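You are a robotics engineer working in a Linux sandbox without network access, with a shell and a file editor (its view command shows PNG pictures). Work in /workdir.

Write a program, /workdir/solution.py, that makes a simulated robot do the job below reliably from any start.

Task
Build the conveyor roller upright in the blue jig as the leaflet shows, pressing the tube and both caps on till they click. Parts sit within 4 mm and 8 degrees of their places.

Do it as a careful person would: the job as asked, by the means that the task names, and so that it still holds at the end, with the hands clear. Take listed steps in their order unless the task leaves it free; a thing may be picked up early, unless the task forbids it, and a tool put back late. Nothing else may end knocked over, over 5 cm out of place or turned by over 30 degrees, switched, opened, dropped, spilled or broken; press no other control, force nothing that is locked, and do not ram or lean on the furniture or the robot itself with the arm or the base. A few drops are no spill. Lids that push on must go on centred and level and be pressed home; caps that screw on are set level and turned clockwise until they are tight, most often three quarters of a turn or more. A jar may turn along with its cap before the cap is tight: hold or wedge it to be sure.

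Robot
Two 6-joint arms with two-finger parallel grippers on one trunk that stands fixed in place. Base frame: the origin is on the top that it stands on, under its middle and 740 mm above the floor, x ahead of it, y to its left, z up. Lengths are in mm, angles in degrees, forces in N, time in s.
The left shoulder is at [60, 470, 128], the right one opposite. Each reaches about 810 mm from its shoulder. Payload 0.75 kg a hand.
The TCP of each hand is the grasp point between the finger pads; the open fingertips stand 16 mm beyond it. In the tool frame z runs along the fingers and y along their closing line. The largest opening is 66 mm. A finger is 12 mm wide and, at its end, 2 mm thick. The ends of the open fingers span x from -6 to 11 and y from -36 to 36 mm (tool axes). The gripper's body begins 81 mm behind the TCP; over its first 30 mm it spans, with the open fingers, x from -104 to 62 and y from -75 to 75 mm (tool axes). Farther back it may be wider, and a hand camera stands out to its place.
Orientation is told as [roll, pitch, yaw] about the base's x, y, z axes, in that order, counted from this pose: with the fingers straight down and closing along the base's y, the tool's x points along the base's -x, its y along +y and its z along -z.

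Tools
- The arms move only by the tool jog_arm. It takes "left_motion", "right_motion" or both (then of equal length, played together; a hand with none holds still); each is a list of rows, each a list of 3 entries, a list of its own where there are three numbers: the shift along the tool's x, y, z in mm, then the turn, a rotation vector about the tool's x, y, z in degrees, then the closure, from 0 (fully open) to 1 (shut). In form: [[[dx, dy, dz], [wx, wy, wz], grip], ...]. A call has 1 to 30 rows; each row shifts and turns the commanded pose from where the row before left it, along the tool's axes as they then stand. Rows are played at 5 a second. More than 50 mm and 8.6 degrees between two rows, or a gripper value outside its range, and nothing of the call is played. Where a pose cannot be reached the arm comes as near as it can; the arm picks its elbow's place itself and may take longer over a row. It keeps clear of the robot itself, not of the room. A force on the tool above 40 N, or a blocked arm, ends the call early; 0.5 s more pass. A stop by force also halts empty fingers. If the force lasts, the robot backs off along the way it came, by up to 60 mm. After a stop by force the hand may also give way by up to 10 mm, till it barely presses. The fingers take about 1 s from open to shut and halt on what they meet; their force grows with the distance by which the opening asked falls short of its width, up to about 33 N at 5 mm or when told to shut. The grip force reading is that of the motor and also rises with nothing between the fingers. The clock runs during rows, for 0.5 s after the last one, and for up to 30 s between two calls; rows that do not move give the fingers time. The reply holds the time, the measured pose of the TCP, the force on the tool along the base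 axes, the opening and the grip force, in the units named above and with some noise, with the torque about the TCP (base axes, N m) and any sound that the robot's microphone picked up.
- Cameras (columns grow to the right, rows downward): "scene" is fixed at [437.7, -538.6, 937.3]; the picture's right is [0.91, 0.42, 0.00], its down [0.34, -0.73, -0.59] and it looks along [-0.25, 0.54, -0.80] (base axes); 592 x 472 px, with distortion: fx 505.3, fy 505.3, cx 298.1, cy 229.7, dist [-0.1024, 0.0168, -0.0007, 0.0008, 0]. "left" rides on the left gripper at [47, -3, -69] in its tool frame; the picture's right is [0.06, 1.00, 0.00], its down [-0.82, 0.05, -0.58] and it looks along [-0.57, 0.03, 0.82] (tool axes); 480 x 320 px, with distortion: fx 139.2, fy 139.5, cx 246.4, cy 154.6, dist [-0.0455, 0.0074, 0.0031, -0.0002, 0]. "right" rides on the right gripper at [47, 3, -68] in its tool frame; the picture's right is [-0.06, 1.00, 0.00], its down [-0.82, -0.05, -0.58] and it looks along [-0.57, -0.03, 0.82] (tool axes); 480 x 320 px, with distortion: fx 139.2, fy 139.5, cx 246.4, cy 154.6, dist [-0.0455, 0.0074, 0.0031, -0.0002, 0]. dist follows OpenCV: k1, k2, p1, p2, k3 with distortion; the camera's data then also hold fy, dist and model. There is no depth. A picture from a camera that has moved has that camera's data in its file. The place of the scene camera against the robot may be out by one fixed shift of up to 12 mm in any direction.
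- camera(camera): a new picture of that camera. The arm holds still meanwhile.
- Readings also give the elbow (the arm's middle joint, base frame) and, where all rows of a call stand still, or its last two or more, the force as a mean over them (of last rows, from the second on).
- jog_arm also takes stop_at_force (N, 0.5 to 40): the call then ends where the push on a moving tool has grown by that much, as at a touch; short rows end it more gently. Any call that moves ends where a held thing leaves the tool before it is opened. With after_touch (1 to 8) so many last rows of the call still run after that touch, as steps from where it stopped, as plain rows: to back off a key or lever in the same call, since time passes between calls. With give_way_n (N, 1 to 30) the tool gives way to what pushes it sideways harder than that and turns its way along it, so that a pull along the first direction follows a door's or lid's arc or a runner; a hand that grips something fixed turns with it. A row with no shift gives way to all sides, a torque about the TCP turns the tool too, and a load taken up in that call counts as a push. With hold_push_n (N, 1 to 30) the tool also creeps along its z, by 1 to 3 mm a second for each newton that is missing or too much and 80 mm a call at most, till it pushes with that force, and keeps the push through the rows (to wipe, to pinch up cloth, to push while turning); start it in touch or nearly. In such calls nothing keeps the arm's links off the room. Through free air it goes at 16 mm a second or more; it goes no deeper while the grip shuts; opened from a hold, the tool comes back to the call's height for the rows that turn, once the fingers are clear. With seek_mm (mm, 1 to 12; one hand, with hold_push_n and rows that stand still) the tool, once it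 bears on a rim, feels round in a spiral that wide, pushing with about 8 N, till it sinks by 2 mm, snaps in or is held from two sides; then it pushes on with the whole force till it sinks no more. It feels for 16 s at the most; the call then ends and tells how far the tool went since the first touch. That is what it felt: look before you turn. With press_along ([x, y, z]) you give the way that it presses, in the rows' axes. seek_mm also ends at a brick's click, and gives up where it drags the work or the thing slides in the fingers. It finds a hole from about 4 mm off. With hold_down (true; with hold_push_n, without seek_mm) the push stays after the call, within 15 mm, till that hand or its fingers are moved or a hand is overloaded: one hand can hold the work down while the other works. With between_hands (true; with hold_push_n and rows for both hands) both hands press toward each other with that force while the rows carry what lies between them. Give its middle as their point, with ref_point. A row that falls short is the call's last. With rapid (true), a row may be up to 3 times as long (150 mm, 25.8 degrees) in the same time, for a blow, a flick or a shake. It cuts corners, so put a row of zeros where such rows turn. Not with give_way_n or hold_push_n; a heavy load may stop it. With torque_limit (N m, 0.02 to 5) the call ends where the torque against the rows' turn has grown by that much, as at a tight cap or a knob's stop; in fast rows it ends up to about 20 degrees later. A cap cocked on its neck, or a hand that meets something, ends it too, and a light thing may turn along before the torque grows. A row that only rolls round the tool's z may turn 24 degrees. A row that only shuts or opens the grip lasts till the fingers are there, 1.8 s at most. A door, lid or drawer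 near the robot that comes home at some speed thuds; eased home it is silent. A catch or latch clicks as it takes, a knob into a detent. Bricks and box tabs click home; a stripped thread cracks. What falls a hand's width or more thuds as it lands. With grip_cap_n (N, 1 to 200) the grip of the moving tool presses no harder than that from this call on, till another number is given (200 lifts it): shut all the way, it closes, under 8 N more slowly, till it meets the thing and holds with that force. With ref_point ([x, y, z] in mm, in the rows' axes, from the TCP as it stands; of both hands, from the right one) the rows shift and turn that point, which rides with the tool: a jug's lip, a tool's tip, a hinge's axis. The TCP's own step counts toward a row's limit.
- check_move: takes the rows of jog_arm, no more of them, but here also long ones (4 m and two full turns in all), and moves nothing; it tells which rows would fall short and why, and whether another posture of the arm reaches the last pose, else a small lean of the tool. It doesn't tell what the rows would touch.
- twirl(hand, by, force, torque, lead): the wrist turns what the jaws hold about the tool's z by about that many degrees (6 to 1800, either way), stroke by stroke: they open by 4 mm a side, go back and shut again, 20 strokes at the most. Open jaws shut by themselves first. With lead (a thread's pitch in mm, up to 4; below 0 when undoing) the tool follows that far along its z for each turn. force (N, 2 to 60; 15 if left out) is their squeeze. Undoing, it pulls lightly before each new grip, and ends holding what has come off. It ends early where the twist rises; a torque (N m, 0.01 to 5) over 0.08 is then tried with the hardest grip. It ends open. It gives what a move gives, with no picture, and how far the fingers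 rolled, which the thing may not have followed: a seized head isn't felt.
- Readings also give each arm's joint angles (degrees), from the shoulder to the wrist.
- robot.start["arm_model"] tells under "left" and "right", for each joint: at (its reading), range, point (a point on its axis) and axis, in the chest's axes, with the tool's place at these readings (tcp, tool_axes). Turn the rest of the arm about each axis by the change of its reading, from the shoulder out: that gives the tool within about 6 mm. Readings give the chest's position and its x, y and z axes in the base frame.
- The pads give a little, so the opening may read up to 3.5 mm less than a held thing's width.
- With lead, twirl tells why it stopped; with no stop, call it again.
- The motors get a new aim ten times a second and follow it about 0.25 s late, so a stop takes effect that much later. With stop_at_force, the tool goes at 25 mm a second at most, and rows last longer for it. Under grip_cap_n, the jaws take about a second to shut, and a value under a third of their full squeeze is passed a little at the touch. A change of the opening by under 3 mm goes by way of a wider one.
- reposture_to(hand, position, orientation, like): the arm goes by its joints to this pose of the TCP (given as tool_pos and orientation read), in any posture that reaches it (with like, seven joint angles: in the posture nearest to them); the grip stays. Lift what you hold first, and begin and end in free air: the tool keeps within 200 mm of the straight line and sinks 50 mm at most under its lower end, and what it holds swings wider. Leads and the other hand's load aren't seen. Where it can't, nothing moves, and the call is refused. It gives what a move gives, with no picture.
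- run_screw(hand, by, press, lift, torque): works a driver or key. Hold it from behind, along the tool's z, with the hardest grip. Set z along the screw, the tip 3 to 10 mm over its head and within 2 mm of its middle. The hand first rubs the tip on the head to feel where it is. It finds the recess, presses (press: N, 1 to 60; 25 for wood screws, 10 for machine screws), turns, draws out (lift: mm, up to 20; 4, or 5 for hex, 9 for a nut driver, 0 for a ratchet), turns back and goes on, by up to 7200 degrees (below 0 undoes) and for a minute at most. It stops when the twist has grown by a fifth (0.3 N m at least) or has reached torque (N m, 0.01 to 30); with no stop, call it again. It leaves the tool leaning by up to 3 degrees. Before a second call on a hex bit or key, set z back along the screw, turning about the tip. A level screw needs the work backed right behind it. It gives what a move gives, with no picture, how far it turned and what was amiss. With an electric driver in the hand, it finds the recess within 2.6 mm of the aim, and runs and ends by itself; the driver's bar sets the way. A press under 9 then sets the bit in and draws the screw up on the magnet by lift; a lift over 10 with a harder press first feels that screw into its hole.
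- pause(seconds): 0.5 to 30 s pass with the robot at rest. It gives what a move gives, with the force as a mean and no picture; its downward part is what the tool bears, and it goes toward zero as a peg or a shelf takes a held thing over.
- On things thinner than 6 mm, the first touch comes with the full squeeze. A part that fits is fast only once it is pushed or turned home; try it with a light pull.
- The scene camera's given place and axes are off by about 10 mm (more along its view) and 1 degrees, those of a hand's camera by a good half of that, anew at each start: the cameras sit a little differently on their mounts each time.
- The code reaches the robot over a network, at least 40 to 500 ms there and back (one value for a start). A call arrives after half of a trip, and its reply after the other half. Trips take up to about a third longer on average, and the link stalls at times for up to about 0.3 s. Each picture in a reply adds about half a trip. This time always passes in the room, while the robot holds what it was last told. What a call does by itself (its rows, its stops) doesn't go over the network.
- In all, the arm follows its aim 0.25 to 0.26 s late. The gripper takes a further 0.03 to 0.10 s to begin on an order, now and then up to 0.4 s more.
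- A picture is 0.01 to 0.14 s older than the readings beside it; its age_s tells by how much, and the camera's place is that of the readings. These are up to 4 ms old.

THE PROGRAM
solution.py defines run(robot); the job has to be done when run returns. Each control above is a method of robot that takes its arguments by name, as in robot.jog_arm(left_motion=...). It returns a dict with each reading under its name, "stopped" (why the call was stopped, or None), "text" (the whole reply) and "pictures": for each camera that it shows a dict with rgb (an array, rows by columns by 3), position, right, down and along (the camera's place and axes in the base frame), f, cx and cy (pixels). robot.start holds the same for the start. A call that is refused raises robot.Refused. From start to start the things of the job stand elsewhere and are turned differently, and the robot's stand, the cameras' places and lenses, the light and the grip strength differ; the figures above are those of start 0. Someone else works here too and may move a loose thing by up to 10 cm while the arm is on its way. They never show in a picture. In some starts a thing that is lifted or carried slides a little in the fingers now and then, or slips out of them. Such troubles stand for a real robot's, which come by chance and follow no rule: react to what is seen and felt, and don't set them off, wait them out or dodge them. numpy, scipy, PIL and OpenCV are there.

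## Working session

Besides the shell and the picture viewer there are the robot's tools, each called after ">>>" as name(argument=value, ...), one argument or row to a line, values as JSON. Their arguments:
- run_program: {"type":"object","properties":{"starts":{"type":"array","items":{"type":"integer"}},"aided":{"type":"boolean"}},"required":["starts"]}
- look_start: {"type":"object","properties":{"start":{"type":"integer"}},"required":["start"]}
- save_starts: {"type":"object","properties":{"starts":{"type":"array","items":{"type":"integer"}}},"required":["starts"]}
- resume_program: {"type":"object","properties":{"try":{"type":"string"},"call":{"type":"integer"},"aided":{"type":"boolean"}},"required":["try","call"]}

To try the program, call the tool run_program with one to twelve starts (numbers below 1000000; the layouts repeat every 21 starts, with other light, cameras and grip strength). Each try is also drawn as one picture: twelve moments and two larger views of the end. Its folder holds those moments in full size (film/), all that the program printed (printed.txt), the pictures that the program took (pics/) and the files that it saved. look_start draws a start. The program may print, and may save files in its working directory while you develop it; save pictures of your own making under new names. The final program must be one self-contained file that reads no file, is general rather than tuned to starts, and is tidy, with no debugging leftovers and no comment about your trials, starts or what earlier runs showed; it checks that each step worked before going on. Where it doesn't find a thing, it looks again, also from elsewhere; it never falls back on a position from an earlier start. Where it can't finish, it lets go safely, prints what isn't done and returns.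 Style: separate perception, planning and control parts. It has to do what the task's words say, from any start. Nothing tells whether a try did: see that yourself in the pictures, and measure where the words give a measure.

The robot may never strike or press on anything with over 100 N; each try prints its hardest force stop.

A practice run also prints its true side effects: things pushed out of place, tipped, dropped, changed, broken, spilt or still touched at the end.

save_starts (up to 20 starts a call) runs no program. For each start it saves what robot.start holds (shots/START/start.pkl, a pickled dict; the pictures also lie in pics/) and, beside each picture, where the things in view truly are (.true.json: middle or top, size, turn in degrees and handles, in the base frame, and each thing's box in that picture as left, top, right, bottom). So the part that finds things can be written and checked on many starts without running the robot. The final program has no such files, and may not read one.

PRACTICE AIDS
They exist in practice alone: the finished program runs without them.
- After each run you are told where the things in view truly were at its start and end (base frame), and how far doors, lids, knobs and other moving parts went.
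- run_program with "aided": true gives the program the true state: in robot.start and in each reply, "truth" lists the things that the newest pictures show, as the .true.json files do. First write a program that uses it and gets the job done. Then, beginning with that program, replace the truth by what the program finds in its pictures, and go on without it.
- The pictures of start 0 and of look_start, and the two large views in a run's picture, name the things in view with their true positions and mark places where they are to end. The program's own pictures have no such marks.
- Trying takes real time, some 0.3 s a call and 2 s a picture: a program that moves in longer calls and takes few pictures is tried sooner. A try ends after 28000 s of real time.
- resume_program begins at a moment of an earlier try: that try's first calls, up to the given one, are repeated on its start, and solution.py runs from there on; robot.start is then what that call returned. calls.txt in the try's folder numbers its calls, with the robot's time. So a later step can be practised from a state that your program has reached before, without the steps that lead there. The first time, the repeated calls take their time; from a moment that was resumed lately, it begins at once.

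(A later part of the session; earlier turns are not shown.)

```bash
cd /workdir/dev; ls -la . src; wc -l src/*; cat src/10_geom.py src/20_shapes.py
```

```text
.:
total 96
drwxr-xr-x 3 agent agent 4096 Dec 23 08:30 .
drwxr-xr-x 7 agent agent 4096 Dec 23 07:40 ..
-rw-r--r-- 1 agent agent 2117 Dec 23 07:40 base.py
-rw-r--r-- 1 agent agent  708 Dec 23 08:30 dbg.py
-rw-r--r-- 1 agent agent 1947 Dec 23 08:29 dims.py
-rw-r--r-- 1 agent agent  932 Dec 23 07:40 e1.py
-rw-r--r-- 1 agent agent 1272 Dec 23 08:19 e2.py
-rw-r--r-- 1 agent agent  680 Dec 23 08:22 e3.py
-rw-r--r-- 1 agent agent 6052 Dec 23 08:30 e4.py
-rw-r--r-- 1 agent agent  913 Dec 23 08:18 kin.py
-rw-r--r-- 1 agent agent  779 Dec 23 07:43 mont.py
-rw-r--r-- 1 agent agent  996 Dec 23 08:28 off.py
drwxr-xr-x 2 agent agent 4096 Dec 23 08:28 src
-rw-r--r-- 1 agent agent  667 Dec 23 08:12 t1.py
-rw-r--r-- 1 agent agent 2353 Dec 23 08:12 t2.py
-rw-r--r-- 1 agent agent 3784 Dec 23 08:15 t3.py
-rw-r--r-- 1 agent agent  660 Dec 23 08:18 t4.py
-rw-r--r-- 1 agent agent  716 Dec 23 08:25 t5.py
-rw-r--r-- 1 agent agent 1176 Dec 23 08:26 t6.py
-rw-r--r-- 1 agent agent 1036 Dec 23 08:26 t7.py
-rw-r--r-- 1 agent agent 1259 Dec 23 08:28 t8.py
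-rw-r--r-- 1 agent agent 1764 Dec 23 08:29 t9.py
-rw-r--r-- 1 agent agent 2574 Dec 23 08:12 vis0.py

src:
total 44
drwxr-xr-x 2 agent agent 4096 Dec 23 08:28 .
drwxr-xr-x 3 agent agent 4096 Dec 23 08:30 ..
-rw-r--r-- 1 agent agent 4835 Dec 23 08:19 10_geom.py
-rw-r--r-- 1 agent agent 5267 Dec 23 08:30 20_shapes.py
-rw-r--r-- 1 agent agent 8811 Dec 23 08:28 30_vision.py
-rw-r--r-- 1 agent agent 6598 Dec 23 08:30 50_arm.py
  140 src/10_geom.py
  111 src/20_shapes.py
  163 src/30_vision.py
  141 src/50_arm.py
  555 total
import cv2
import numpy as np
from scipy.spatial.transform import Rotation

# ---------------------------------------------------------------------------------------------
# Geometry (mm and degrees throughout)
# ---------------------------------------------------------------------------------------------

UP = np.array([0.0, 0.0, 1.0])
FINGERS_DOWN = np.diag([-1.0, 1.0, -1.0])


def vec(*values):
    return np.array(values, float)


def norm(v):
    return float(np.linalg.norm(v))


def unit(v):
    return v / np.linalg.norm(v, axis=-1, keepdims=True)


def turn(rotvec):
    """Rotation matrix of a rotation vector."""
    angle = norm(rotvec)
    if angle < 1e-12:
        return np.eye(3)
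    x, y, z = np.asarray(rotvec, float) / angle
    k = np.array([[0, -z, y], [z, 0, -x], [-y, x, 0]])
    angle = np.radians(angle)
    return np.eye(3) + np.sin(angle) * k + (1 - np.cos(angle)) * k @ k


def rotvec(matrix):
    return Rotation.from_matrix(matrix).as_rotvec(degrees=True)


def angle_between(a, b):
    return float(np.degrees(np.arctan2(norm(np.cross(a, b)), np.dot(a, b))))


def swing(a, b):
    """The least rotation that takes direction a to direction b."""
    axis = np.cross(a, b)
    return turn(axis / max(norm(axis), 1e-12) * angle_between(a, b))


def wrap(degrees):
    return (degrees + 180.0) % 360.0 - 180.0


class Pose:
    """A rigid placement: position p and axes R (as columns)."""

    def __init__(self, p=(0, 0, 0), R=None):
        self.p = np.array(p, float)
        self.R = np.eye(3) if R is None else R

    def __matmul__(self, other):
        return Pose(self.p + self.R @ other.p, self.R @ other.R)

    def inverse(self):
        return Pose(-self.R.T @ self.p, self.R.T)

    def apply(self, points):
        return np.asarray(points, float) @ self.R.T + self.p

    def local(self, points):
        return (np.asarray(points, float) - self.p) @ self.R

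    def shifted(self, shift):
        return Pose(self.p + shift, self.R)

    def nudged(self, six):
        """Shifted by six[:3] and turned about its own origin by six[3:], both in outer axes."""
        return Pose(self.p + six[:3], turn(six[3:6]) @ self.R)

    def toward(self, other, share):
        return Pose(self.p + share * (other.p - self.p), self.R @ turn(share * rotvec(self.R.T @ other.R)))

    @property
    def axis(self):
        return self.R[:, 2]


def hand_axes(yaw, lean=0.0):
    """Tool axes: fingers down, leaning `lean` away from the camera's side, then turned by `yaw`."""
    return turn(vec(0, 0, yaw)) @ turn(vec(0, -lean, 0)) @ FINGERS_DOWN


class Kinematics:
    """Closed-form model of one arm, elbow up and wrist not flipped."""

    LOW = vec(-170, -100, 16, -170, 4, -170)
    HIGH = vec(170, 68, 174, 170, 123, 170)

    def __init__(self, model, chest):
        points = np.array(model["point"], float)
        self.shoulder = points[1] + chest
        self.upper = norm(points[3] - points[1])
        self.fore = norm(points[5] - points[3])
        self.hand = norm(np.array(model["tcp"]) - points[5])
        reading = model["at"]
        self.crank = reading[3] - angle_between(points[3] - points[1], points[5] - points[3])

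    def links(self, q):
        """Elbow, wrist and tool pose at joint angles q."""
        waist = turn(vec(0, 0, q[0]))
        elbow = self.shoulder + waist @ turn(vec(0, q[1] + self.crank, 0)) @ UP * self.upper
        forearm = waist @ turn(vec(0, q[1] + q[2], 0))
        wrist = elbow + forearm[:, 2] * self.fore
        R = forearm @ turn(vec(0, 0, q[3])) @ turn(vec(0, q[4], 0)) @ turn(vec(0, 0, q[5]))
        return elbow, wrist, Pose(wrist + R[:, 2] * self.hand, R)

    def forward(self, q):
        return self.links(q)[2]

    def joints(self, pose):
        d = pose.p - pose.axis * self.hand - self.shoulder
        cosine = (d @ d - self.upper ** 2 - self.fore ** 2) / (2 * self.upper * self.fore)
        bend = np.arccos(np.clip(cosine, -1, 1))
        raised = np.arctan2(np.hypot(d[0], d[1]), d[2]) - np.arctan2(
            self.fore * np.sin(bend), self.upper + self.fore * np.cos(bend))
        waist, raised, bend = np.degrees([np.arctan2(d[1], d[0]), raised, bend])
        m = (turn(vec(0, 0, waist)) @ turn(vec(0, raised + bend, 0))).T @ pose.R
        wrist = np.degrees([np.arctan2(m[1, 2], m[0, 2]), np.arccos(np.clip(m[2, 2], -1, 1)),
                            np.arctan2(m[2, 1], -m[2, 0])])
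        return np.r_[waist, raised - self.crank, bend + self.crank, wrist]

    def margin(self, pose):
        """Degrees left to the nearest joint limit; negative where the pose is out of reach."""
        q = self.joints(pose)
        return float(min((q - self.LOW).min(), (self.HIGH - q).min()))

    def bearing(self, point):
        d = point[:2] - self.shoulder[:2]
        return float(np.degrees(np.arctan2(d[1], d[0])))


# ---------------------------------------------------------------------------------------------
# Shapes of the things, each in a frame of its own with z up from its foot
# ---------------------------------------------------------------------------------------------

def circle(radius, z, count):
    a = np.linspace(0, 2 * np.pi, count, endpoint=False)
    return (np.c_[radius * np.cos(a), radius * np.sin(a), np.full(count, float(z))],
            np.c_[-np.sin(a), np.cos(a), 0 * a])


def line(a, b, count):
    a, b = np.asarray(a, float), np.asarray(b, float)
    return a + (b - a) * ((np.arange(count) + 0.5) / count)[:, None], np.tile(unit(b - a), (count, 1))


def joined(pieces):
    return np.vstack([p[0] for p in pieces]), np.vstack([p[1] for p in pieces])


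def span_inside(points, eye, normals, offsets):
    """The stretch of each sight line (0 at the point, 1 at the eye) where normals . x <= offsets."""
    excess = points @ normals.T - offsets
    slope = (eye - points) @ normals.T
    t = -excess / np.where(abs(slope) < 1e-9, 1e-9, slope)
    return np.where(slope < 0, t, 0).max(1).clip(min=0), np.where(slope >= 0, t, 1).min(1).clip(max=1)


class Shape:
    """A stack of cylinders (radius, foot, top) with rings (radius, z) marked on it, on an optional plate."""

    def __init__(self, cylinders, rings=(), plate=None):
        self.cylinders, self.rings, self.plate = cylinders, rings, plate
        self.height = max(c[2] for c in cylinders)
        self.radius = max(c[0] for c in cylinders)

    def outline(self, eye):
        """Points and tangents of the edges that may show from the eye."""
        pieces = [circle(r, z, int(16 + 1.2 * r)) for r, z in self.rings]
        for r, foot, top in self.cylinders:
            pieces.append(circle(r, top, int(16 + 1.2 * r)))
            points, tangents = circle(r, foot, int(16 + 1.2 * r))
            facing = points[:, :2] @ eye[:2] > r * r
            pieces.append((points[facing], tangents[facing]))
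            reach = np.hypot(eye[0], eye[1])
            if reach > 1.05 * r and top - foot > 6:
                for side in (-1, 1):
                    a = np.arctan2(eye[1], eye[0]) + side * np.arccos(r / reach)
                    x, y = r * np.cos(a), r * np.sin(a)
                    pieces.append(line([x, y, foot], [x, y, top], int(2 + (top - foot) / 5)))
        if self.plate:
            w, d, top = self.plate
            corners = vec([w, d, 0], [-w, d, 0], [-w, -d, 0], [w, -d, 0])
            for a, b in zip(corners, np.roll(corners, 1, 0)):
                middle = (a + b) / 2
                z = 0 if (eye - middle) @ middle > 0 else top
                pieces.append(line(a + z * UP, b + z * UP, int(4 + norm(a - b) / 7)))
        return joined(pieces)

    def hides(self, points, eye, grow=-0.15):
        """Which of the points this shape, grown by that much, hides from the eye."""
        hidden = np.zeros(len(points), bool)
        way = (eye - points)[:, :2]
        for r, foot, top in self.cylinders:
            t0, t1 = span_inside(points, eye, vec([0, 0, 1], [0, 0, -1]), vec(top, -foot) + grow)
            t = np.clip(-(points[:, :2] * way).sum(1) / ((way * way).sum(1) + 1e-9), t0, t1)
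            hidden |= (t0 < t1) & (np.linalg.norm(points[:, :2] + t[:, None] * way, axis=1) < r + grow)
        if self.plate:
            t0, t1 = span_inside(points, eye, np.r_[np.eye(3), -np.eye(3)], np.r_[self.plate, self.plate[:2], 0] + grow)
            hidden |= t0 < t1
        return hidden


class Fingers:
    """The two finger ends at a given opening, in the tool frame."""

    def __init__(self, opening):
        self.half = opening / 2

    def outline(self, eye):
        near, far = vec(9.06, self.half + 0.58, 16.23), vec(-0.75, self.half + 0.09, 15.15)
        corners = [near + 30 * vec(0.196, 0.453, -1), near, far, far + 50 * vec(-0.36, 0.098, -1)]
        pieces = []
        for mirror in (vec(1, 1, 1), vec(1, -1, 1)):
            for a, b, count in zip(corners, corners[1:], (14, 5, 14)):
                a, b = a + 0.07 * (b - a), b - 0.07 * (b - a)
                pieces.append(line(a * mirror, b * mirror, count) if mirror[1] > 0 else line(b * mirror, a * mirror, count))
        return joined(pieces)

    def hides(self, points, eye, grow=-5.0):
        hidden = np.zeros(len(points), bool)
        for s in (-1, 1):
            normals = vec([0, 0, 1], [0, 0, -1], [0, -s, -0.098], [0, s, 0.55], [-1, 0, 0.36], [1, 0, 0.2])
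            offsets = vec(16, 70, -self.half - 1.6, self.half + 10.3, 6.2, 12.3) + grow
            t0, t1 = span_inside(points, eye, normals, offsets)
            hidden |= t0 < t1
        return hidden


MAX_OPENING = 66.0
FINGERTIP = 16.0         # beyond the TCP
PAD_X = 2.5              # middle of the pads, along the tool's x

JIG = Shape([(20, 12, 42)], [(8.2, 42)], (55, 55, 12))
HOLDER = Shape([(11.7, 5, 32)], [], (20, 30, 5))
SPINDLE = Shape([(3.5, 0, 2.5), (6, 2.5, 192.5), (3.5, 192.5, 195)])
PULLEY = Shape([(22.8, 0, 28), (25, 28, 32), (21.6, 32, 44), (19.6, 44, 46)], [(6.8, 46)])
TUBE = Shape([(25, 0, 100)], [(21.9, 100)])
BEARING_CAP = Shape([(21.3, 0, 12), (25, 12, 17), (18, 17, 27.7)], [(6.3, 28), (8.6, 28), (11.7, 28), (13.6, 28)])
SPINDLE_CAP = Shape([(10.5, 0, 20)])
```

```bash
cd /workdir/dev; cat src/30_vision.py src/50_arm.py
```

```text
# ---------------------------------------------------------------------------------------------
# Perception: pictures, and fitting shapes to their edges
# ---------------------------------------------------------------------------------------------

def sample(image, pixels):
    flat = np.nan_to_num(pixels).reshape(-1, 2).clip(-10, 2000).astype(np.float32)
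    grid = np.zeros((-(-len(flat) // 1024) * 1024 or 1024, 2), np.float32)
    grid[:len(flat)] = flat
    values = cv2.remap(image, grid.reshape(-1, 1024, 2), None, cv2.INTER_LINEAR, borderMode=cv2.BORDER_REPLICATE)
    return values.reshape(len(grid), -1)[:len(flat)].reshape(pixels.shape[:-1] + image.shape[2:])


class View:
    """One picture with its lens. `camera` is where it was taken from; `tool` that of its hand, if any."""

    def __init__(self, picture):
        self.rgb = picture["rgb"]
        u, _, v = np.linalg.svd(np.c_[picture["right"], picture["down"], picture["along"]])
        self.camera = Pose(picture["position"], u @ v)
        self.focal = vec(picture["f"], picture.get("fy", picture["f"]))
        self.middle = vec(picture["cx"], picture["cy"])
        self.dist = np.array(picture.get("dist", np.zeros(5)), float)
        self.size = vec(*self.rgb.shape[1::-1])
        self.tool = self.mount = self.fingers = None
        tones = np.sqrt(self.rgb.astype(np.float32) + 8) * 20
        self.tones = cv2.GaussianBlur(tones, (0, 0), 0.6)

    def project(self, local):
        """Pixels of points given in the camera's frame; those behind or far aside land off the picture."""
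        depth = np.maximum(local[..., 2], 1e-6)
        x, y = local[..., 0] / depth, local[..., 1] / depth
        r2 = x * x + y * y
        k1, k2, p1, p2, k3 = self.dist
        limit = 2.0 * ((self.size / 2 / self.focal) ** 2).sum()
        q = np.minimum(r2, limit)
        scale, skew = 1 + q * (k1 + q * (k2 + q * k3)), r2 < limit
        return np.stack([x * scale + skew * (2 * p1 * x * y + p2 * (r2 + 2 * x * x)),
                         y * scale + skew * (p1 * (r2 + 2 * y * y) + 2 * p2 * x * y)], -1) * self.focal + self.middle

    def inside(self, pixels, border=2.0):
        return ((pixels > border) & (pixels < self.size - 1 - border)).all(-1)

    def trace(self, camera, bodies, index):
        """The visible outline of one of the bodies (shape, pose): its points, pixels and pixel normals."""
        shape, pose = bodies[index]
        points, tangents = shape.outline(pose.local(camera.p))
        relative = camera.inverse() @ pose
        pixels = self.project(relative.apply(points))
        along = self.project(relative.apply(points + 0.1 * tangents)) - pixels
        seen = self.inside(pixels)
        for k, (other, place) in enumerate(bodies):
            where, eye = place.local(pose.apply(points)), place.local(camera.p)
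            if k == index:
                seen &= ~other.hides(where, eye)
            elif norm(place.local(pose.p)[:2]) < 12 and not isinstance(other, Fingers):
                seen &= ~other.hides(where, eye, 0.3)
            else:
                seen &= ~other.hides(where, eye, 1.2)
        return points[seen], pixels[seen], unit(np.c_[along[:, 1], -along[:, 0]][seen] + 1e-12)

    def slope(self, pixels, normals):
        """How sharply the colour changes across an edge supposed at these pixels."""
        side = 1.2 * normals[..., ::-1] * vec(1, -1)
        step = sum(sample(self.tones, pixels + k * side + 0.5 * normals) - sample(self.tones, pixels + k * side - 0.5 * normals)
                   for k in (-1, 0, 1))
        return np.linalg.norm(step, axis=-1) / 3

    def edges(self, pixels, normals, reach):
        """Offset along each normal to the likeliest edge within reach, and its strength."""
        t = np.arange(-reach - 0.5, reach + 0.51, 0.25)
        g = self.slope(pixels[:, None] + t[:, None] * normals[:, None], normals[:, None])
        g = (g[:, :-2] + 2 * g[:, 1:-1] + g[:, 2:]) / 4
        a, b, c, t = g[:, :-2], g[:, 1:-1], g[:, 2:], t[2:-2]
        score = np.where((b >= a) & (b >= c), np.sqrt(b) * np.exp(-0.5 * (t / reach) ** 2), 0)
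        at = np.arange(len(g)), score.argmax(1)
        offset = t[at[1]] + 0.125 * (a[at] - c[at]) / np.minimum(a[at] - 2 * b[at] + c[at], -1e-6)
        return offset, np.where(score[at] > 0, b[at], 0)


class Fit:
    """Fits parameters so that outlines lie on edges.

    `scene(x)` gives, for each picture, (view, camera pose, bodies, how many of the first bodies to fit);
    the other bodies only hide things. The parameters are expected near zero, within `spread`.
    """

    FAINT = 4.0      # weakest slope that counts as an edge
    NOISE = 0.6      # px; generous, as neighbouring points err together

    def __init__(self, scene, spread, start=None):
        self.scene, self.spread = scene, np.array(spread, float)
        self.x = np.zeros(len(spread)) if start is None else np.array(start, float)
        self.error, self.support, self.count = self.spread, {}, {}

    def traces(self):
        return [(i, k, view, bodies[k][0]) + view.trace(camera, bodies, k)
                for i, (view, camera, bodies, fitted) in enumerate(self.scene(self.x)) for k in range(fitted)]

    def pixels(self, x, traces):
        scene = self.scene(x)
        return np.vstack([view.project((scene[i][1].inverse() @ scene[i][2][k][1]).apply(points))
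                          for i, k, view, _, points, _, _ in traces])

    def scan(self, candidates, cap=25.0):
        """Moves to the best of the candidate changes, judged by the edges under the outlines."""
        traces = self.traces()
        if not sum(len(t[4]) for t in traces):
            return self
        base = self.pixels(self.x, traces)
        used = np.flatnonzero(abs(candidates).max(0))
        flow = np.array([self.pixels(self.x + np.eye(len(self.x))[j], traces) - base for j in used])
        score, first = np.zeros(len(candidates)), 0
        for _, _, view, _, points, pixels, normals in traces:
            moved = pixels + np.tensordot(candidates[:, used], flow[:, first:first + len(points)], 1)
            score += np.sqrt(view.slope(moved, normals).clip(max=cap) / cap).sum(1)
            first += len(points)
        self.x = self.x + candidates[np.argmax(score - 0.5 * (((self.x + candidates) / self.spread) ** 2).sum(1))]
        return self

    def refine(self, reaches=(3.0, 2.0, 1.5, 1.25)):
        for reach in reaches:
            traces = [t for t in self.traces() if len(t[4])]
            self.support, self.count = {}, {}
            if not traces:
                return self
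            offset, strength = np.hstack([t[2].edges(t[5], t[6], reach) for t in traces])
            normals, base = np.vstack([t[6] for t in traces]), np.vstack([t[5] for t in traces])
            jacobian = np.array([((self.pixels(self.x + 0.01 * e, traces) - base) * normals).sum(1) / 0.01
                                 for e in np.eye(len(self.x))]).T
            trust = (strength > self.FAINT) * np.minimum(strength / (3 * self.FAINT), 1) / self.NOISE ** 2
            step = np.zeros(len(self.x))
            for width in (reach, 0.6 * reach, 0.35 * reach, 0.3 * reach, 0.3 * reach):
                weight = trust / (1 + ((offset - jacobian @ step) / width) ** 2) ** 2
                information = jacobian.T @ (weight[:, None] * jacobian) + np.diag(self.spread ** -2)
                step = np.linalg.solve(information, jacobian.T @ (weight * offset) - self.x / self.spread ** 2)
            self.x = self.x + step
            self.error = np.sqrt(np.diag(np.linalg.inv(information)))
            good = (strength > self.FAINT) & (abs(offset - jacobian @ step) < 0.7)
            owner = np.concatenate([[t[1]] * len(t[4]) for t in traces])
            for k in set(owner):
                self.support[k], self.count[k] = good[owner == k].mean(), int(good[owner == k].sum())
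        return self


def grid_of(size, **axes):
    """All combinations of changes; axes are given as p<index>=(half range, step)."""
    values = [np.arange(-int(half / step), int(half / step) + 1) * step for half, step in axes.values()]
    changes = np.zeros((int(np.prod([len(v) for v in values])), size))
    changes[:, [int(name[1:]) for name in axes]] = np.stack(np.meshgrid(*values), -1).reshape(len(changes), -1)
    return changes


def fit_mount(view, nominal):
    """Where the hand camera truly sits on its gripper, from the open fingers in its picture."""
    def mount(x):
        return nominal @ Pose().nudged(x)

    fit = Fit(lambda x: [(view, mount(x), [(view.fingers, Pose())], 1)], [4, 4, 9, 0.4, 0.4, 0.4])
    fit.scan(grid_of(6, p0=(12, 1.5), p1=(12, 1.5), p2=(20, 2.5)), cap=50).scan(grid_of(6, p0=(3, 1), p1=(3, 1), p2=(4, 1)), cap=50)
    fit.refine()
    return mount(fit.x), fit.support.get(0, 0.0)


# ---------------------------------------------------------------------------------------------
# Control: moving an arm with soft, sticky joints
# ---------------------------------------------------------------------------------------------

class Friction:
    """Belief about each joint's dead band: its middle (reading minus command) and its half width.

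    Outside the band a joint follows its command; inside, it only creeps toward the middle.
    """

    USUAL = vec(0.2, 1.0, 0.6, 0.2, 0.35, 0.3)
    CREEP = vec(0.16, 0.06, 0.14, 0.22, 0.2, 0.2)      # share of the way per second
    WANDER = vec(1.0, 3.0, 2.0, 1.0, 1.5, 1.0)         # how much a change of posture shifts the middle
    STILL = vec(0.02, 0.05, 0.05, 0.05, 0.05, 0.1)     # errors that are let be

    def __init__(self):
        self.middles = np.arange(-4, 4.01, 0.04)[None, None, :]
        scales = np.exp(np.linspace(-0.8, 0.8, 11))
        self.widths = self.USUAL[:, None, None] * scales[None, :, None]
        self.width_prior = np.exp(-0.5 * (np.log(scales) / 0.3) ** 2)[None, :, None]
        self.reset(0.3)

    def reset(self, spread):
        self.belief = np.tile(self.width_prior * np.exp(-0.5 * (self.middles / spread) ** 2), (6, 1, 1))
        self.belief /= self.belief.sum((1, 2), keepdims=True)

    def response(self, pull, seconds):
        held = np.clip(pull, -self.widths, self.widths)
        return pull - held * np.exp(-self.CREEP * seconds)[:, None, None]

    def learn(self, before, old_command, waited, command, after, travelled):
        """Takes in that the joints went from `before` to `after`, the tool having come `travelled` mm."""
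        fresh = 1 - np.exp(-travelled / 400 - 0.01)
        for j in range(6):
            blurred = cv2.GaussianBlur(self.belief[j], (0, 1), (0.03 + 0.0008 * travelled * self.WANDER[j]) / 0.04, sigmaY=0.01)
            self.belief[j] = (1 - fresh) * blurred + fresh * blurred.sum(0) * self.width_prior[0] / self.width_prior.sum()
        q = before[:, None, None]
        if travelled < 15:
            q = q + self.response(old_command[:, None, None] + self.middles - q, waited)
        q = q + self.response(command[:, None, None] + self.middles - q, 1.0)
        self.belief = self.belief / (1 + ((q - after[:, None, None]) / (0.16 if travelled < 15 else 0.3)) ** 2) ** 3 + 1e-12
        self.belief /= self.belief.sum((1, 2), keepdims=True)

    @property
    def middle(self):
        return (self.belief * self.middles).sum((1, 2))

    def command(self, goal, now):
        """Joint command that should bring the joints from `now` to `goal`."""
        width, way = (self.belief * self.widths).sum((1, 2)), goal - now
        lead = np.minimum(np.maximum(abs(way) - self.STILL, 0) * (1 / self.CREEP - 1), width * (1 - self.CREEP))
        return goal + np.sign(way) * lead - self.middle


class Arm:
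    """Moves one arm to poses as its joints read them."""

    def __init__(self, robot, side):
        self.robot, self.side = robot, side
        self.reply = robot.start
        self.kin = Kinematics(self.reply["arm_model"][side], vec(0, 0, self.reply["chest position"][2]))
        self.friction = Friction()
        self.sent = self.pose                # the pose last commanded
        self.closure = 0.0

    @property
    def pose(self):
        angles = self.reply[self.side + "_orientation"]
        return Pose(self.reply[self.side + "_tool_pos"],
                    Rotation.from_euler("xyz", angles, degrees=True).as_matrix() @ FINGERS_DOWN)

    @property
    def opening(self):
        return float(self.reply[self.side + "_gripper_width"])

    @property
    def force(self):
        return np.array(self.reply.get(self.side + "_mean force", self.reply[self.side + "_contact_force"]))

    def jog(self, rows, **options):
        self.reply = self.robot.jog_arm(**{self.side + "_motion": rows}, **options)
        return self.reply["stopped"]

    def play(self, poses, rest=0, **options):
        """Commands the poses, one a row. Returns why the arm stopped early, or None."""
        rows, last = [], self.sent
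        for pose in poses:
            step = last.inverse() @ pose
            rows.append([step.p.tolist(), rotvec(step.R).tolist(), self.closure])
            last = pose
        rows += [[[0, 0, 0], [0, 0, 0], self.closure]] * rest
        for first in range(0, len(rows), 30):
            stopped = self.jog(rows[first:first + 30], **options)
            if stopped:
                self.resync()
                return stopped
        self.sent = last
        return None

    def resync(self):
        """After a call that moved the command by itself, takes the command to be where the arm is."""
        self.sent = self.pose
        self.friction.reset(1.0)

    def move(self, goals, speed=25.0, learn=True, **options):
        """Goes through the poses in straight lines, at `speed` mm a row."""
        last, poses, travelled = self.pose, [], 0.0
        began, old_command = self.reply["time"], self.kin.joints(self.sent)
        before = q = self.kin.joints(last)
        for goal in goals:
            length = max(norm(goal.p - last.p), norm(rotvec(last.R.T @ goal.R)) * speed / 6.0, 1e-6)
            count = int(np.ceil(length / speed))
            for i in range(count):
                before, q = q, self.kin.joints(last.toward(goal, (i + 1) / count))
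                poses.append(self.kin.forward(self.friction.command(q, before)))
            last, travelled = goal, travelled + length
        stopped = self.play(poses, **options)
        if learn and not stopped:
            waited = max(self.reply["time"] - began - 0.2 * len(poses) - 0.9, 0)
            self.friction.learn(before, old_command, waited, self.kin.joints(self.sent), self.kin.joints(self.pose), travelled)
        return stopped

    def settle(self, goal, within=0.6, point=(0, 0, 0), tries=6):
        """Brings a point that rides with the tool to where it is with the tool at the goal."""
        for _ in range(tries):
            miss = self.pose.apply(point) - goal.apply(point)
            if norm(miss[:2]) < within and abs(miss[2]) < 2 * within and norm(rotvec(self.pose.R.T @ goal.R)) < within:
                return True
            if self.move([goal], speed=12.0):
                return False
        return False

    def relax(self):
        """Takes the strain off the joints, so that they don't creep."""
        self.move([self.pose])

    def grip(self, opening, **options):
        self.closure = float(np.clip(1 - opening / MAX_OPENING, 0, 1))
        return self.play([], rest=1, **options)
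```

```bash
cd /workdir/dev; cat dbg.py e4.py off.py mont.py
```

```text
import pickle
np.set_printoptions(precision=1, suppress=True, linewidth=200)
LOG=[]
def truth(r): return {t['name'].split()[0]:t for t in r['truth']}
def pic(a,cam=None,tag=''):
    r=a.robot.camera(camera=cam or a.side); LOG.append((tag,cam or a.side,r,a.reply)); return r
def show(a,tag,goal=None):
    p=a.pose; r=a.reply
    print(tag,'t',r['time'],'p',p.p,*(('err',p.p-goal.p,rotvec(p.R@goal.R.T)) if goal else ()),'F',a.force,'w',a.opening,r[a.side+'_grip_force'],r['stopped'] or '',{k:v for k,v in r.items() if not k.startswith(('left_','right_','chest','left joints','right joints')) and k not in('text','truth','pictures','time','stopped')} or '')
def dump(): pickle.dump(LOG,open('log.pkl','wb'))
from PIL import Image, ImageDraw
N=[0]
def overlay(fit,name,i=0,z=3):
    tr=[t for t in fit.traces() if t[0]==i]; view=fit.scene(fit.x)[i][0]; box=(140,0,350,210)
    im=Image.fromarray((255*(view.rgb/255.)**.7).astype(np.uint8)).crop(box); im=im.resize((int(im.width*z),int(im.height*z)),Image.BICUBIC); d=ImageDraw.Draw(im)
    for t in tr:
        for u,v in (t[5]+.5-box[:2])*z: d.ellipse([u-.6,v-.6,u+.6,v+.6],fill=[(255,0,255),(0,255,255),(255,255,0),(255,128,0)][t[1]%4])
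    N[0]+=1; im.save(f'ov_{N[0]:02d}_{name}.png')
def run(robot):
    T=truth(robot.start); a=Arm(robot,'left')
    nominal=a.pose.inverse()@View(robot.start['pictures']['left']).camera
    st=dict(mount=nominal,err=np.zeros(3))
    def look(tag=''):
        r=pic(a,tag=tag); v=View(r['pictures']['left']); v.tool=v.camera@nominal.inverse(); v.fingers=Fingers(a.opening); v.truth=truth(r); return v
    def tr(name):
        t=truth(a.reply).get(name); print('     truth',name,t and (t['centre'],t['tilt']))
    def read(p): return Pose(p.p,turn(-st['err'])@p.R)
    def true(p): return Pose(p.p,turn(st['err'])@p.R)
    def measure(bodies,tag,n=1,held=None,scan=14,tilt=1.5):
        v=look(tag)
        def scene(x):
            tool=true(v.tool).nudged(np.r_[0,0,0,x[3:6]]); b=[(s,p.shifted(x[:3])) for s,p in bodies]
            return [(v,tool@st['mount'],b+[(v.fingers,tool)]+([(held[0],tool@held[1])] if held else []),n)]
        f=Fit(scene,[8,8,5,tilt,tilt,.01]).scan(grid_of(6,p0=(scan,1),p1=(scan,1))).refine(); st['err']=st['err']+f.x[3:6]
        print('  measure',tag,f.x,f.error,{int(k):round(float(s),2) for k,s in f.support.items()},'err',st['err']); overlay(f,tag)
        return [(s,p.shifted(f.x[:3])) for s,p in bodies],v
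    def inhand(v,shape,H,tag):
        g=-H.local([0,0,0])
        def pose(x): return H.nudged(np.r_[x[:3]+H.p*0+(turn(x[3:6])@H.p-H.p),x[3:6]])
        f=Fit(lambda x:[(v,st['mount'],[(shape,pose(x)),(v.fingers,Pose())],1)],[2,.5,3,1.5,3,.01]).scan(grid_of(6,p0=(3,1),p2=(4,1))).refine()
        H=pose(f.x); print('  inhand',tag,f.x,f.error,float(f.support[0]),'H',H.p,H.axis); overlay(f,tag+'_held'); return H
    def glide(goal,point,step=5,**kw):
        p0=a.pose; n=int(np.ceil(norm(goal.p-p0.p)/step))
        for i in range(n):
            g=Pose(goal.p+UP*(p0.p[2]-goal.p[2])*(1-(i+1)/n),goal.R); s=a.move([g],**kw); show(a,'    glide',g)
            if s or a.pose.p[2]-g.p[2]>7: return 'blocked'
    jig=Pose([237,201,0],turn(vec(0,0,45))); J=jig
    for name,shape,zg,seat,entry in (('steel',SPINDLE,150,12,42),('black',PULLEY,49.5,42,207),('roller',TUBE,91,74,207),('yellow',BEARING_CAP,34.5,162,207),('red',SPINDLE_CAP,21,192,207)):
        print('=====',name)
        c=np.array(T[name]['centre']); foot=Pose([c[0],c[1],T[name]['foot_top_z'][0]]); yaw=a.kin.bearing(c); R=hand_axes(yaw); top=foot.p[2]+shape.height
        at=lambda z,f=None:Pose((f or foot).p+UP*z-R[:,0]*PAD_X,R)
        hi=Pose(np.r_[a.pose.p[:2],max(270,a.pose.p[2])],a.pose.R); over=at(max(250-foot.p[2],shape.height+60))
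        while a.kin.margin(over)<0: over=over.shifted(-10*UP)
        a.move([hi,over,at(shape.height+60)])
        if name=='steel': st['mount'],s=fit_mount(look(),nominal); print('mount',st['mount'].p,s)
        extra=[(HOLDER,Pose([c[0],c[1],0],turn(vec(0,0,45))))] if name=='steel' else []
        b,v=measure([(shape,foot)]+extra,name+'1',1+len(extra)); foot=b[0][1]
        g=read(at(shape.height+28)); a.move([g]); a.settle(g); show(a,'hover',g)
        b,v=measure(b,name+'2',len(b),scan=4,tilt=1); foot=b[0][1]
        g=read(at(shape.height+28)); a.settle(g); g=read(at(zg)); a.move([g],speed=10); show(a,'down',g); a.settle(g); show(a,'down',g)
        b,v=measure(b,name+'3',len(b),scan=3,tilt=1); foot=b[0][1]; g=read(at(zg)); a.settle(g); a.relax(); show(a,'down',g)
        H=true(a.pose).inverse()@foot
        a.grip(0); show(a,'grip'); a.play([],rest=3); show(a,'grip'); tr(name)
        if name=='steel': 
            for i in range(8): g=g.shifted(5*UP); a.move([g]); show(a,'  pull',g)
        a.move([g.shifted(40*UP)],speed=10); show(a,'lifted'); H=inhand(look('lift'),shape,H,name); tr(name)
        R=hand_axes(a.kin.bearing(jig.p))
        def place(p,axis=UP):
            Rd=swing(R@H.axis,axis)@R; return read(Pose(p-Rd@H.p,Rd))
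        high=entry+15; off=R[:,0]*(0 if name=='steel' else -45)
        mid=Pose(np.r_[a.pose.p[:2]*.8+.2*jig.p[:2],zg+max(high,110)],a.pose.R)
        while a.kin.margin(mid)<0: mid=mid.shifted(-10*UP)
        a.move([mid,place(jig.p+UP*max(high,110)+off),place(jig.p+UP*high+off)],speed=20); show(a,'at jig')
        stack=[(JIG,J)]+[(s,J.shifted(z*UP)) for s,z in ((SPINDLE,12),(PULLEY,42),(TUBE,74),(BEARING_CAP,162))][:['steel','black','roller','yellow','red'].index(name)]
        b,v=measure(stack,name+'_jig',len(stack),(shape,H),scan=8); J=b[0][1]; H=inhand(v,shape,H,name+'_jig'); tr('steel')
        g=place(J.p+UP*(entry+10)); a.move([g],speed=10); a.settle(g,point=H.p); a.relax(); show(a,'aligned',g)
        b,v=measure(b,name+'_aligned',len(b),(shape,H),scan=2,tilt=.5); J=b[0][1]
        g=place(J.p+UP*(entry+10)); a.settle(g,point=H.p)
        r=glide(place(J.p+UP*(entry-15)),H.p); look('in'); tr(name); tr('steel')
        if r: print('BLOCKED'); break
        if name=='black':
            r=glide(place(J.p+UP*(207-70-zg)),H.p,12); look('in')
        else:
            if name!='red': r=glide(place(J.p+UP*(seat+16)),H.p,15) if name=='roller' else None; look('in'); r=glide(place(J.p+UP*seat),H.p); tr(name)
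            for f in ((6,) if name=='steel' else (10,18,28)):
                a.play([],rest=10,hold_push_n=f); print(a.reply['text'].split('chest axes')[1][55:]); show(a,f'push {f}'); print('   foot z',(true(a.pose)@H).p[2]-J.p[2]); look('push'); tr(name)
            a.resync(); a.jog([[[0,0,-4],[0,0,0],a.closure]]); show(a,'ease')
        a.grip(66); show(a,'open'); a.resync()
        a.move([Pose(np.r_[a.pose.p[:2],270],a.pose.R)],speed=12); look('after'); tr(name); tr('steel')
        dump()
    pic(a,'scene'); dump()
import glob,pickle,json,sys,time
for f in sorted(glob.glob('/workdir/dev/src/[1-4]*.py')): exec(compile(open(f).read(),f,'exec'))
from PIL import Image, ImageDraw
from mont import mont
np.set_printoptions(precision=2, suppress=True, linewidth=200)
def readpose(r,side): return Pose(r[side+'_tool_pos'],Rotation.from_euler('xyz',r[side+'_orientation'],degrees=True).as_matrix()@FINGERS_DOWN)
def overlay(fit,i=0,box=None,z=3,size=110):
    tr=[t for t in fit.traces() if t[0]==i]; view=fit.scene(fit.x)[i][0]
    if box is None:
        P=tr[0][5]; c=(P.max(0)+P.min(0))/2 if len(P) else view.middle; box=np.r_[c-size/2,c+size/2].round().astype(int)
    im=Image.fromarray((255*(view.rgb/255.)**.7).astype(np.uint8)).crop(tuple(box)); im=im.resize((int(im.width*z),int(im.height*z)),Image.BICUBIC); d=ImageDraw.Draw(im)
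    for t in tr:
        for u,v in (t[5]+.5-box[:2])*z: d.ellipse([u-.6,v-.6,u+.6,v+.6],fill=[(255,0,255),(0,255,255),(255,255,0),(255,128,0)][t[1]%4])
    return np.array(im)
import sys,glob,os
from PIL import Image, ImageDraw
def mont(files,out,cols=4,scale=1.0,crop=None):
    ims=[]
    for f in files:
        im=Image.open(f).convert('RGB') if isinstance(f,str) else Image.fromarray(f)
        if crop: im=im.crop(crop)
        if scale!=1: im=im.resize((int(im.width*scale),int(im.height*scale)),Image.BICUBIC)
        if isinstance(f,str): ImageDraw.Draw(im).text((3,3),os.path.basename(f),fill=(255,255,0))
        ims.append(im)
    w=max(i.width for i in ims);h=max(i.height for i in ims)
    W=Image.new('RGB',(w*min(cols,len(ims)),h*((len(ims)+cols-1)//cols)))
    for j,im in enumerate(ims): W.paste(im,((j%cols)*w,(j//cols)*h))
    W.save(out)
if __name__=='__main__':
    mont(sys.argv[4:],sys.argv[1],int(sys.argv[2]),float(sys.argv[3]))
```

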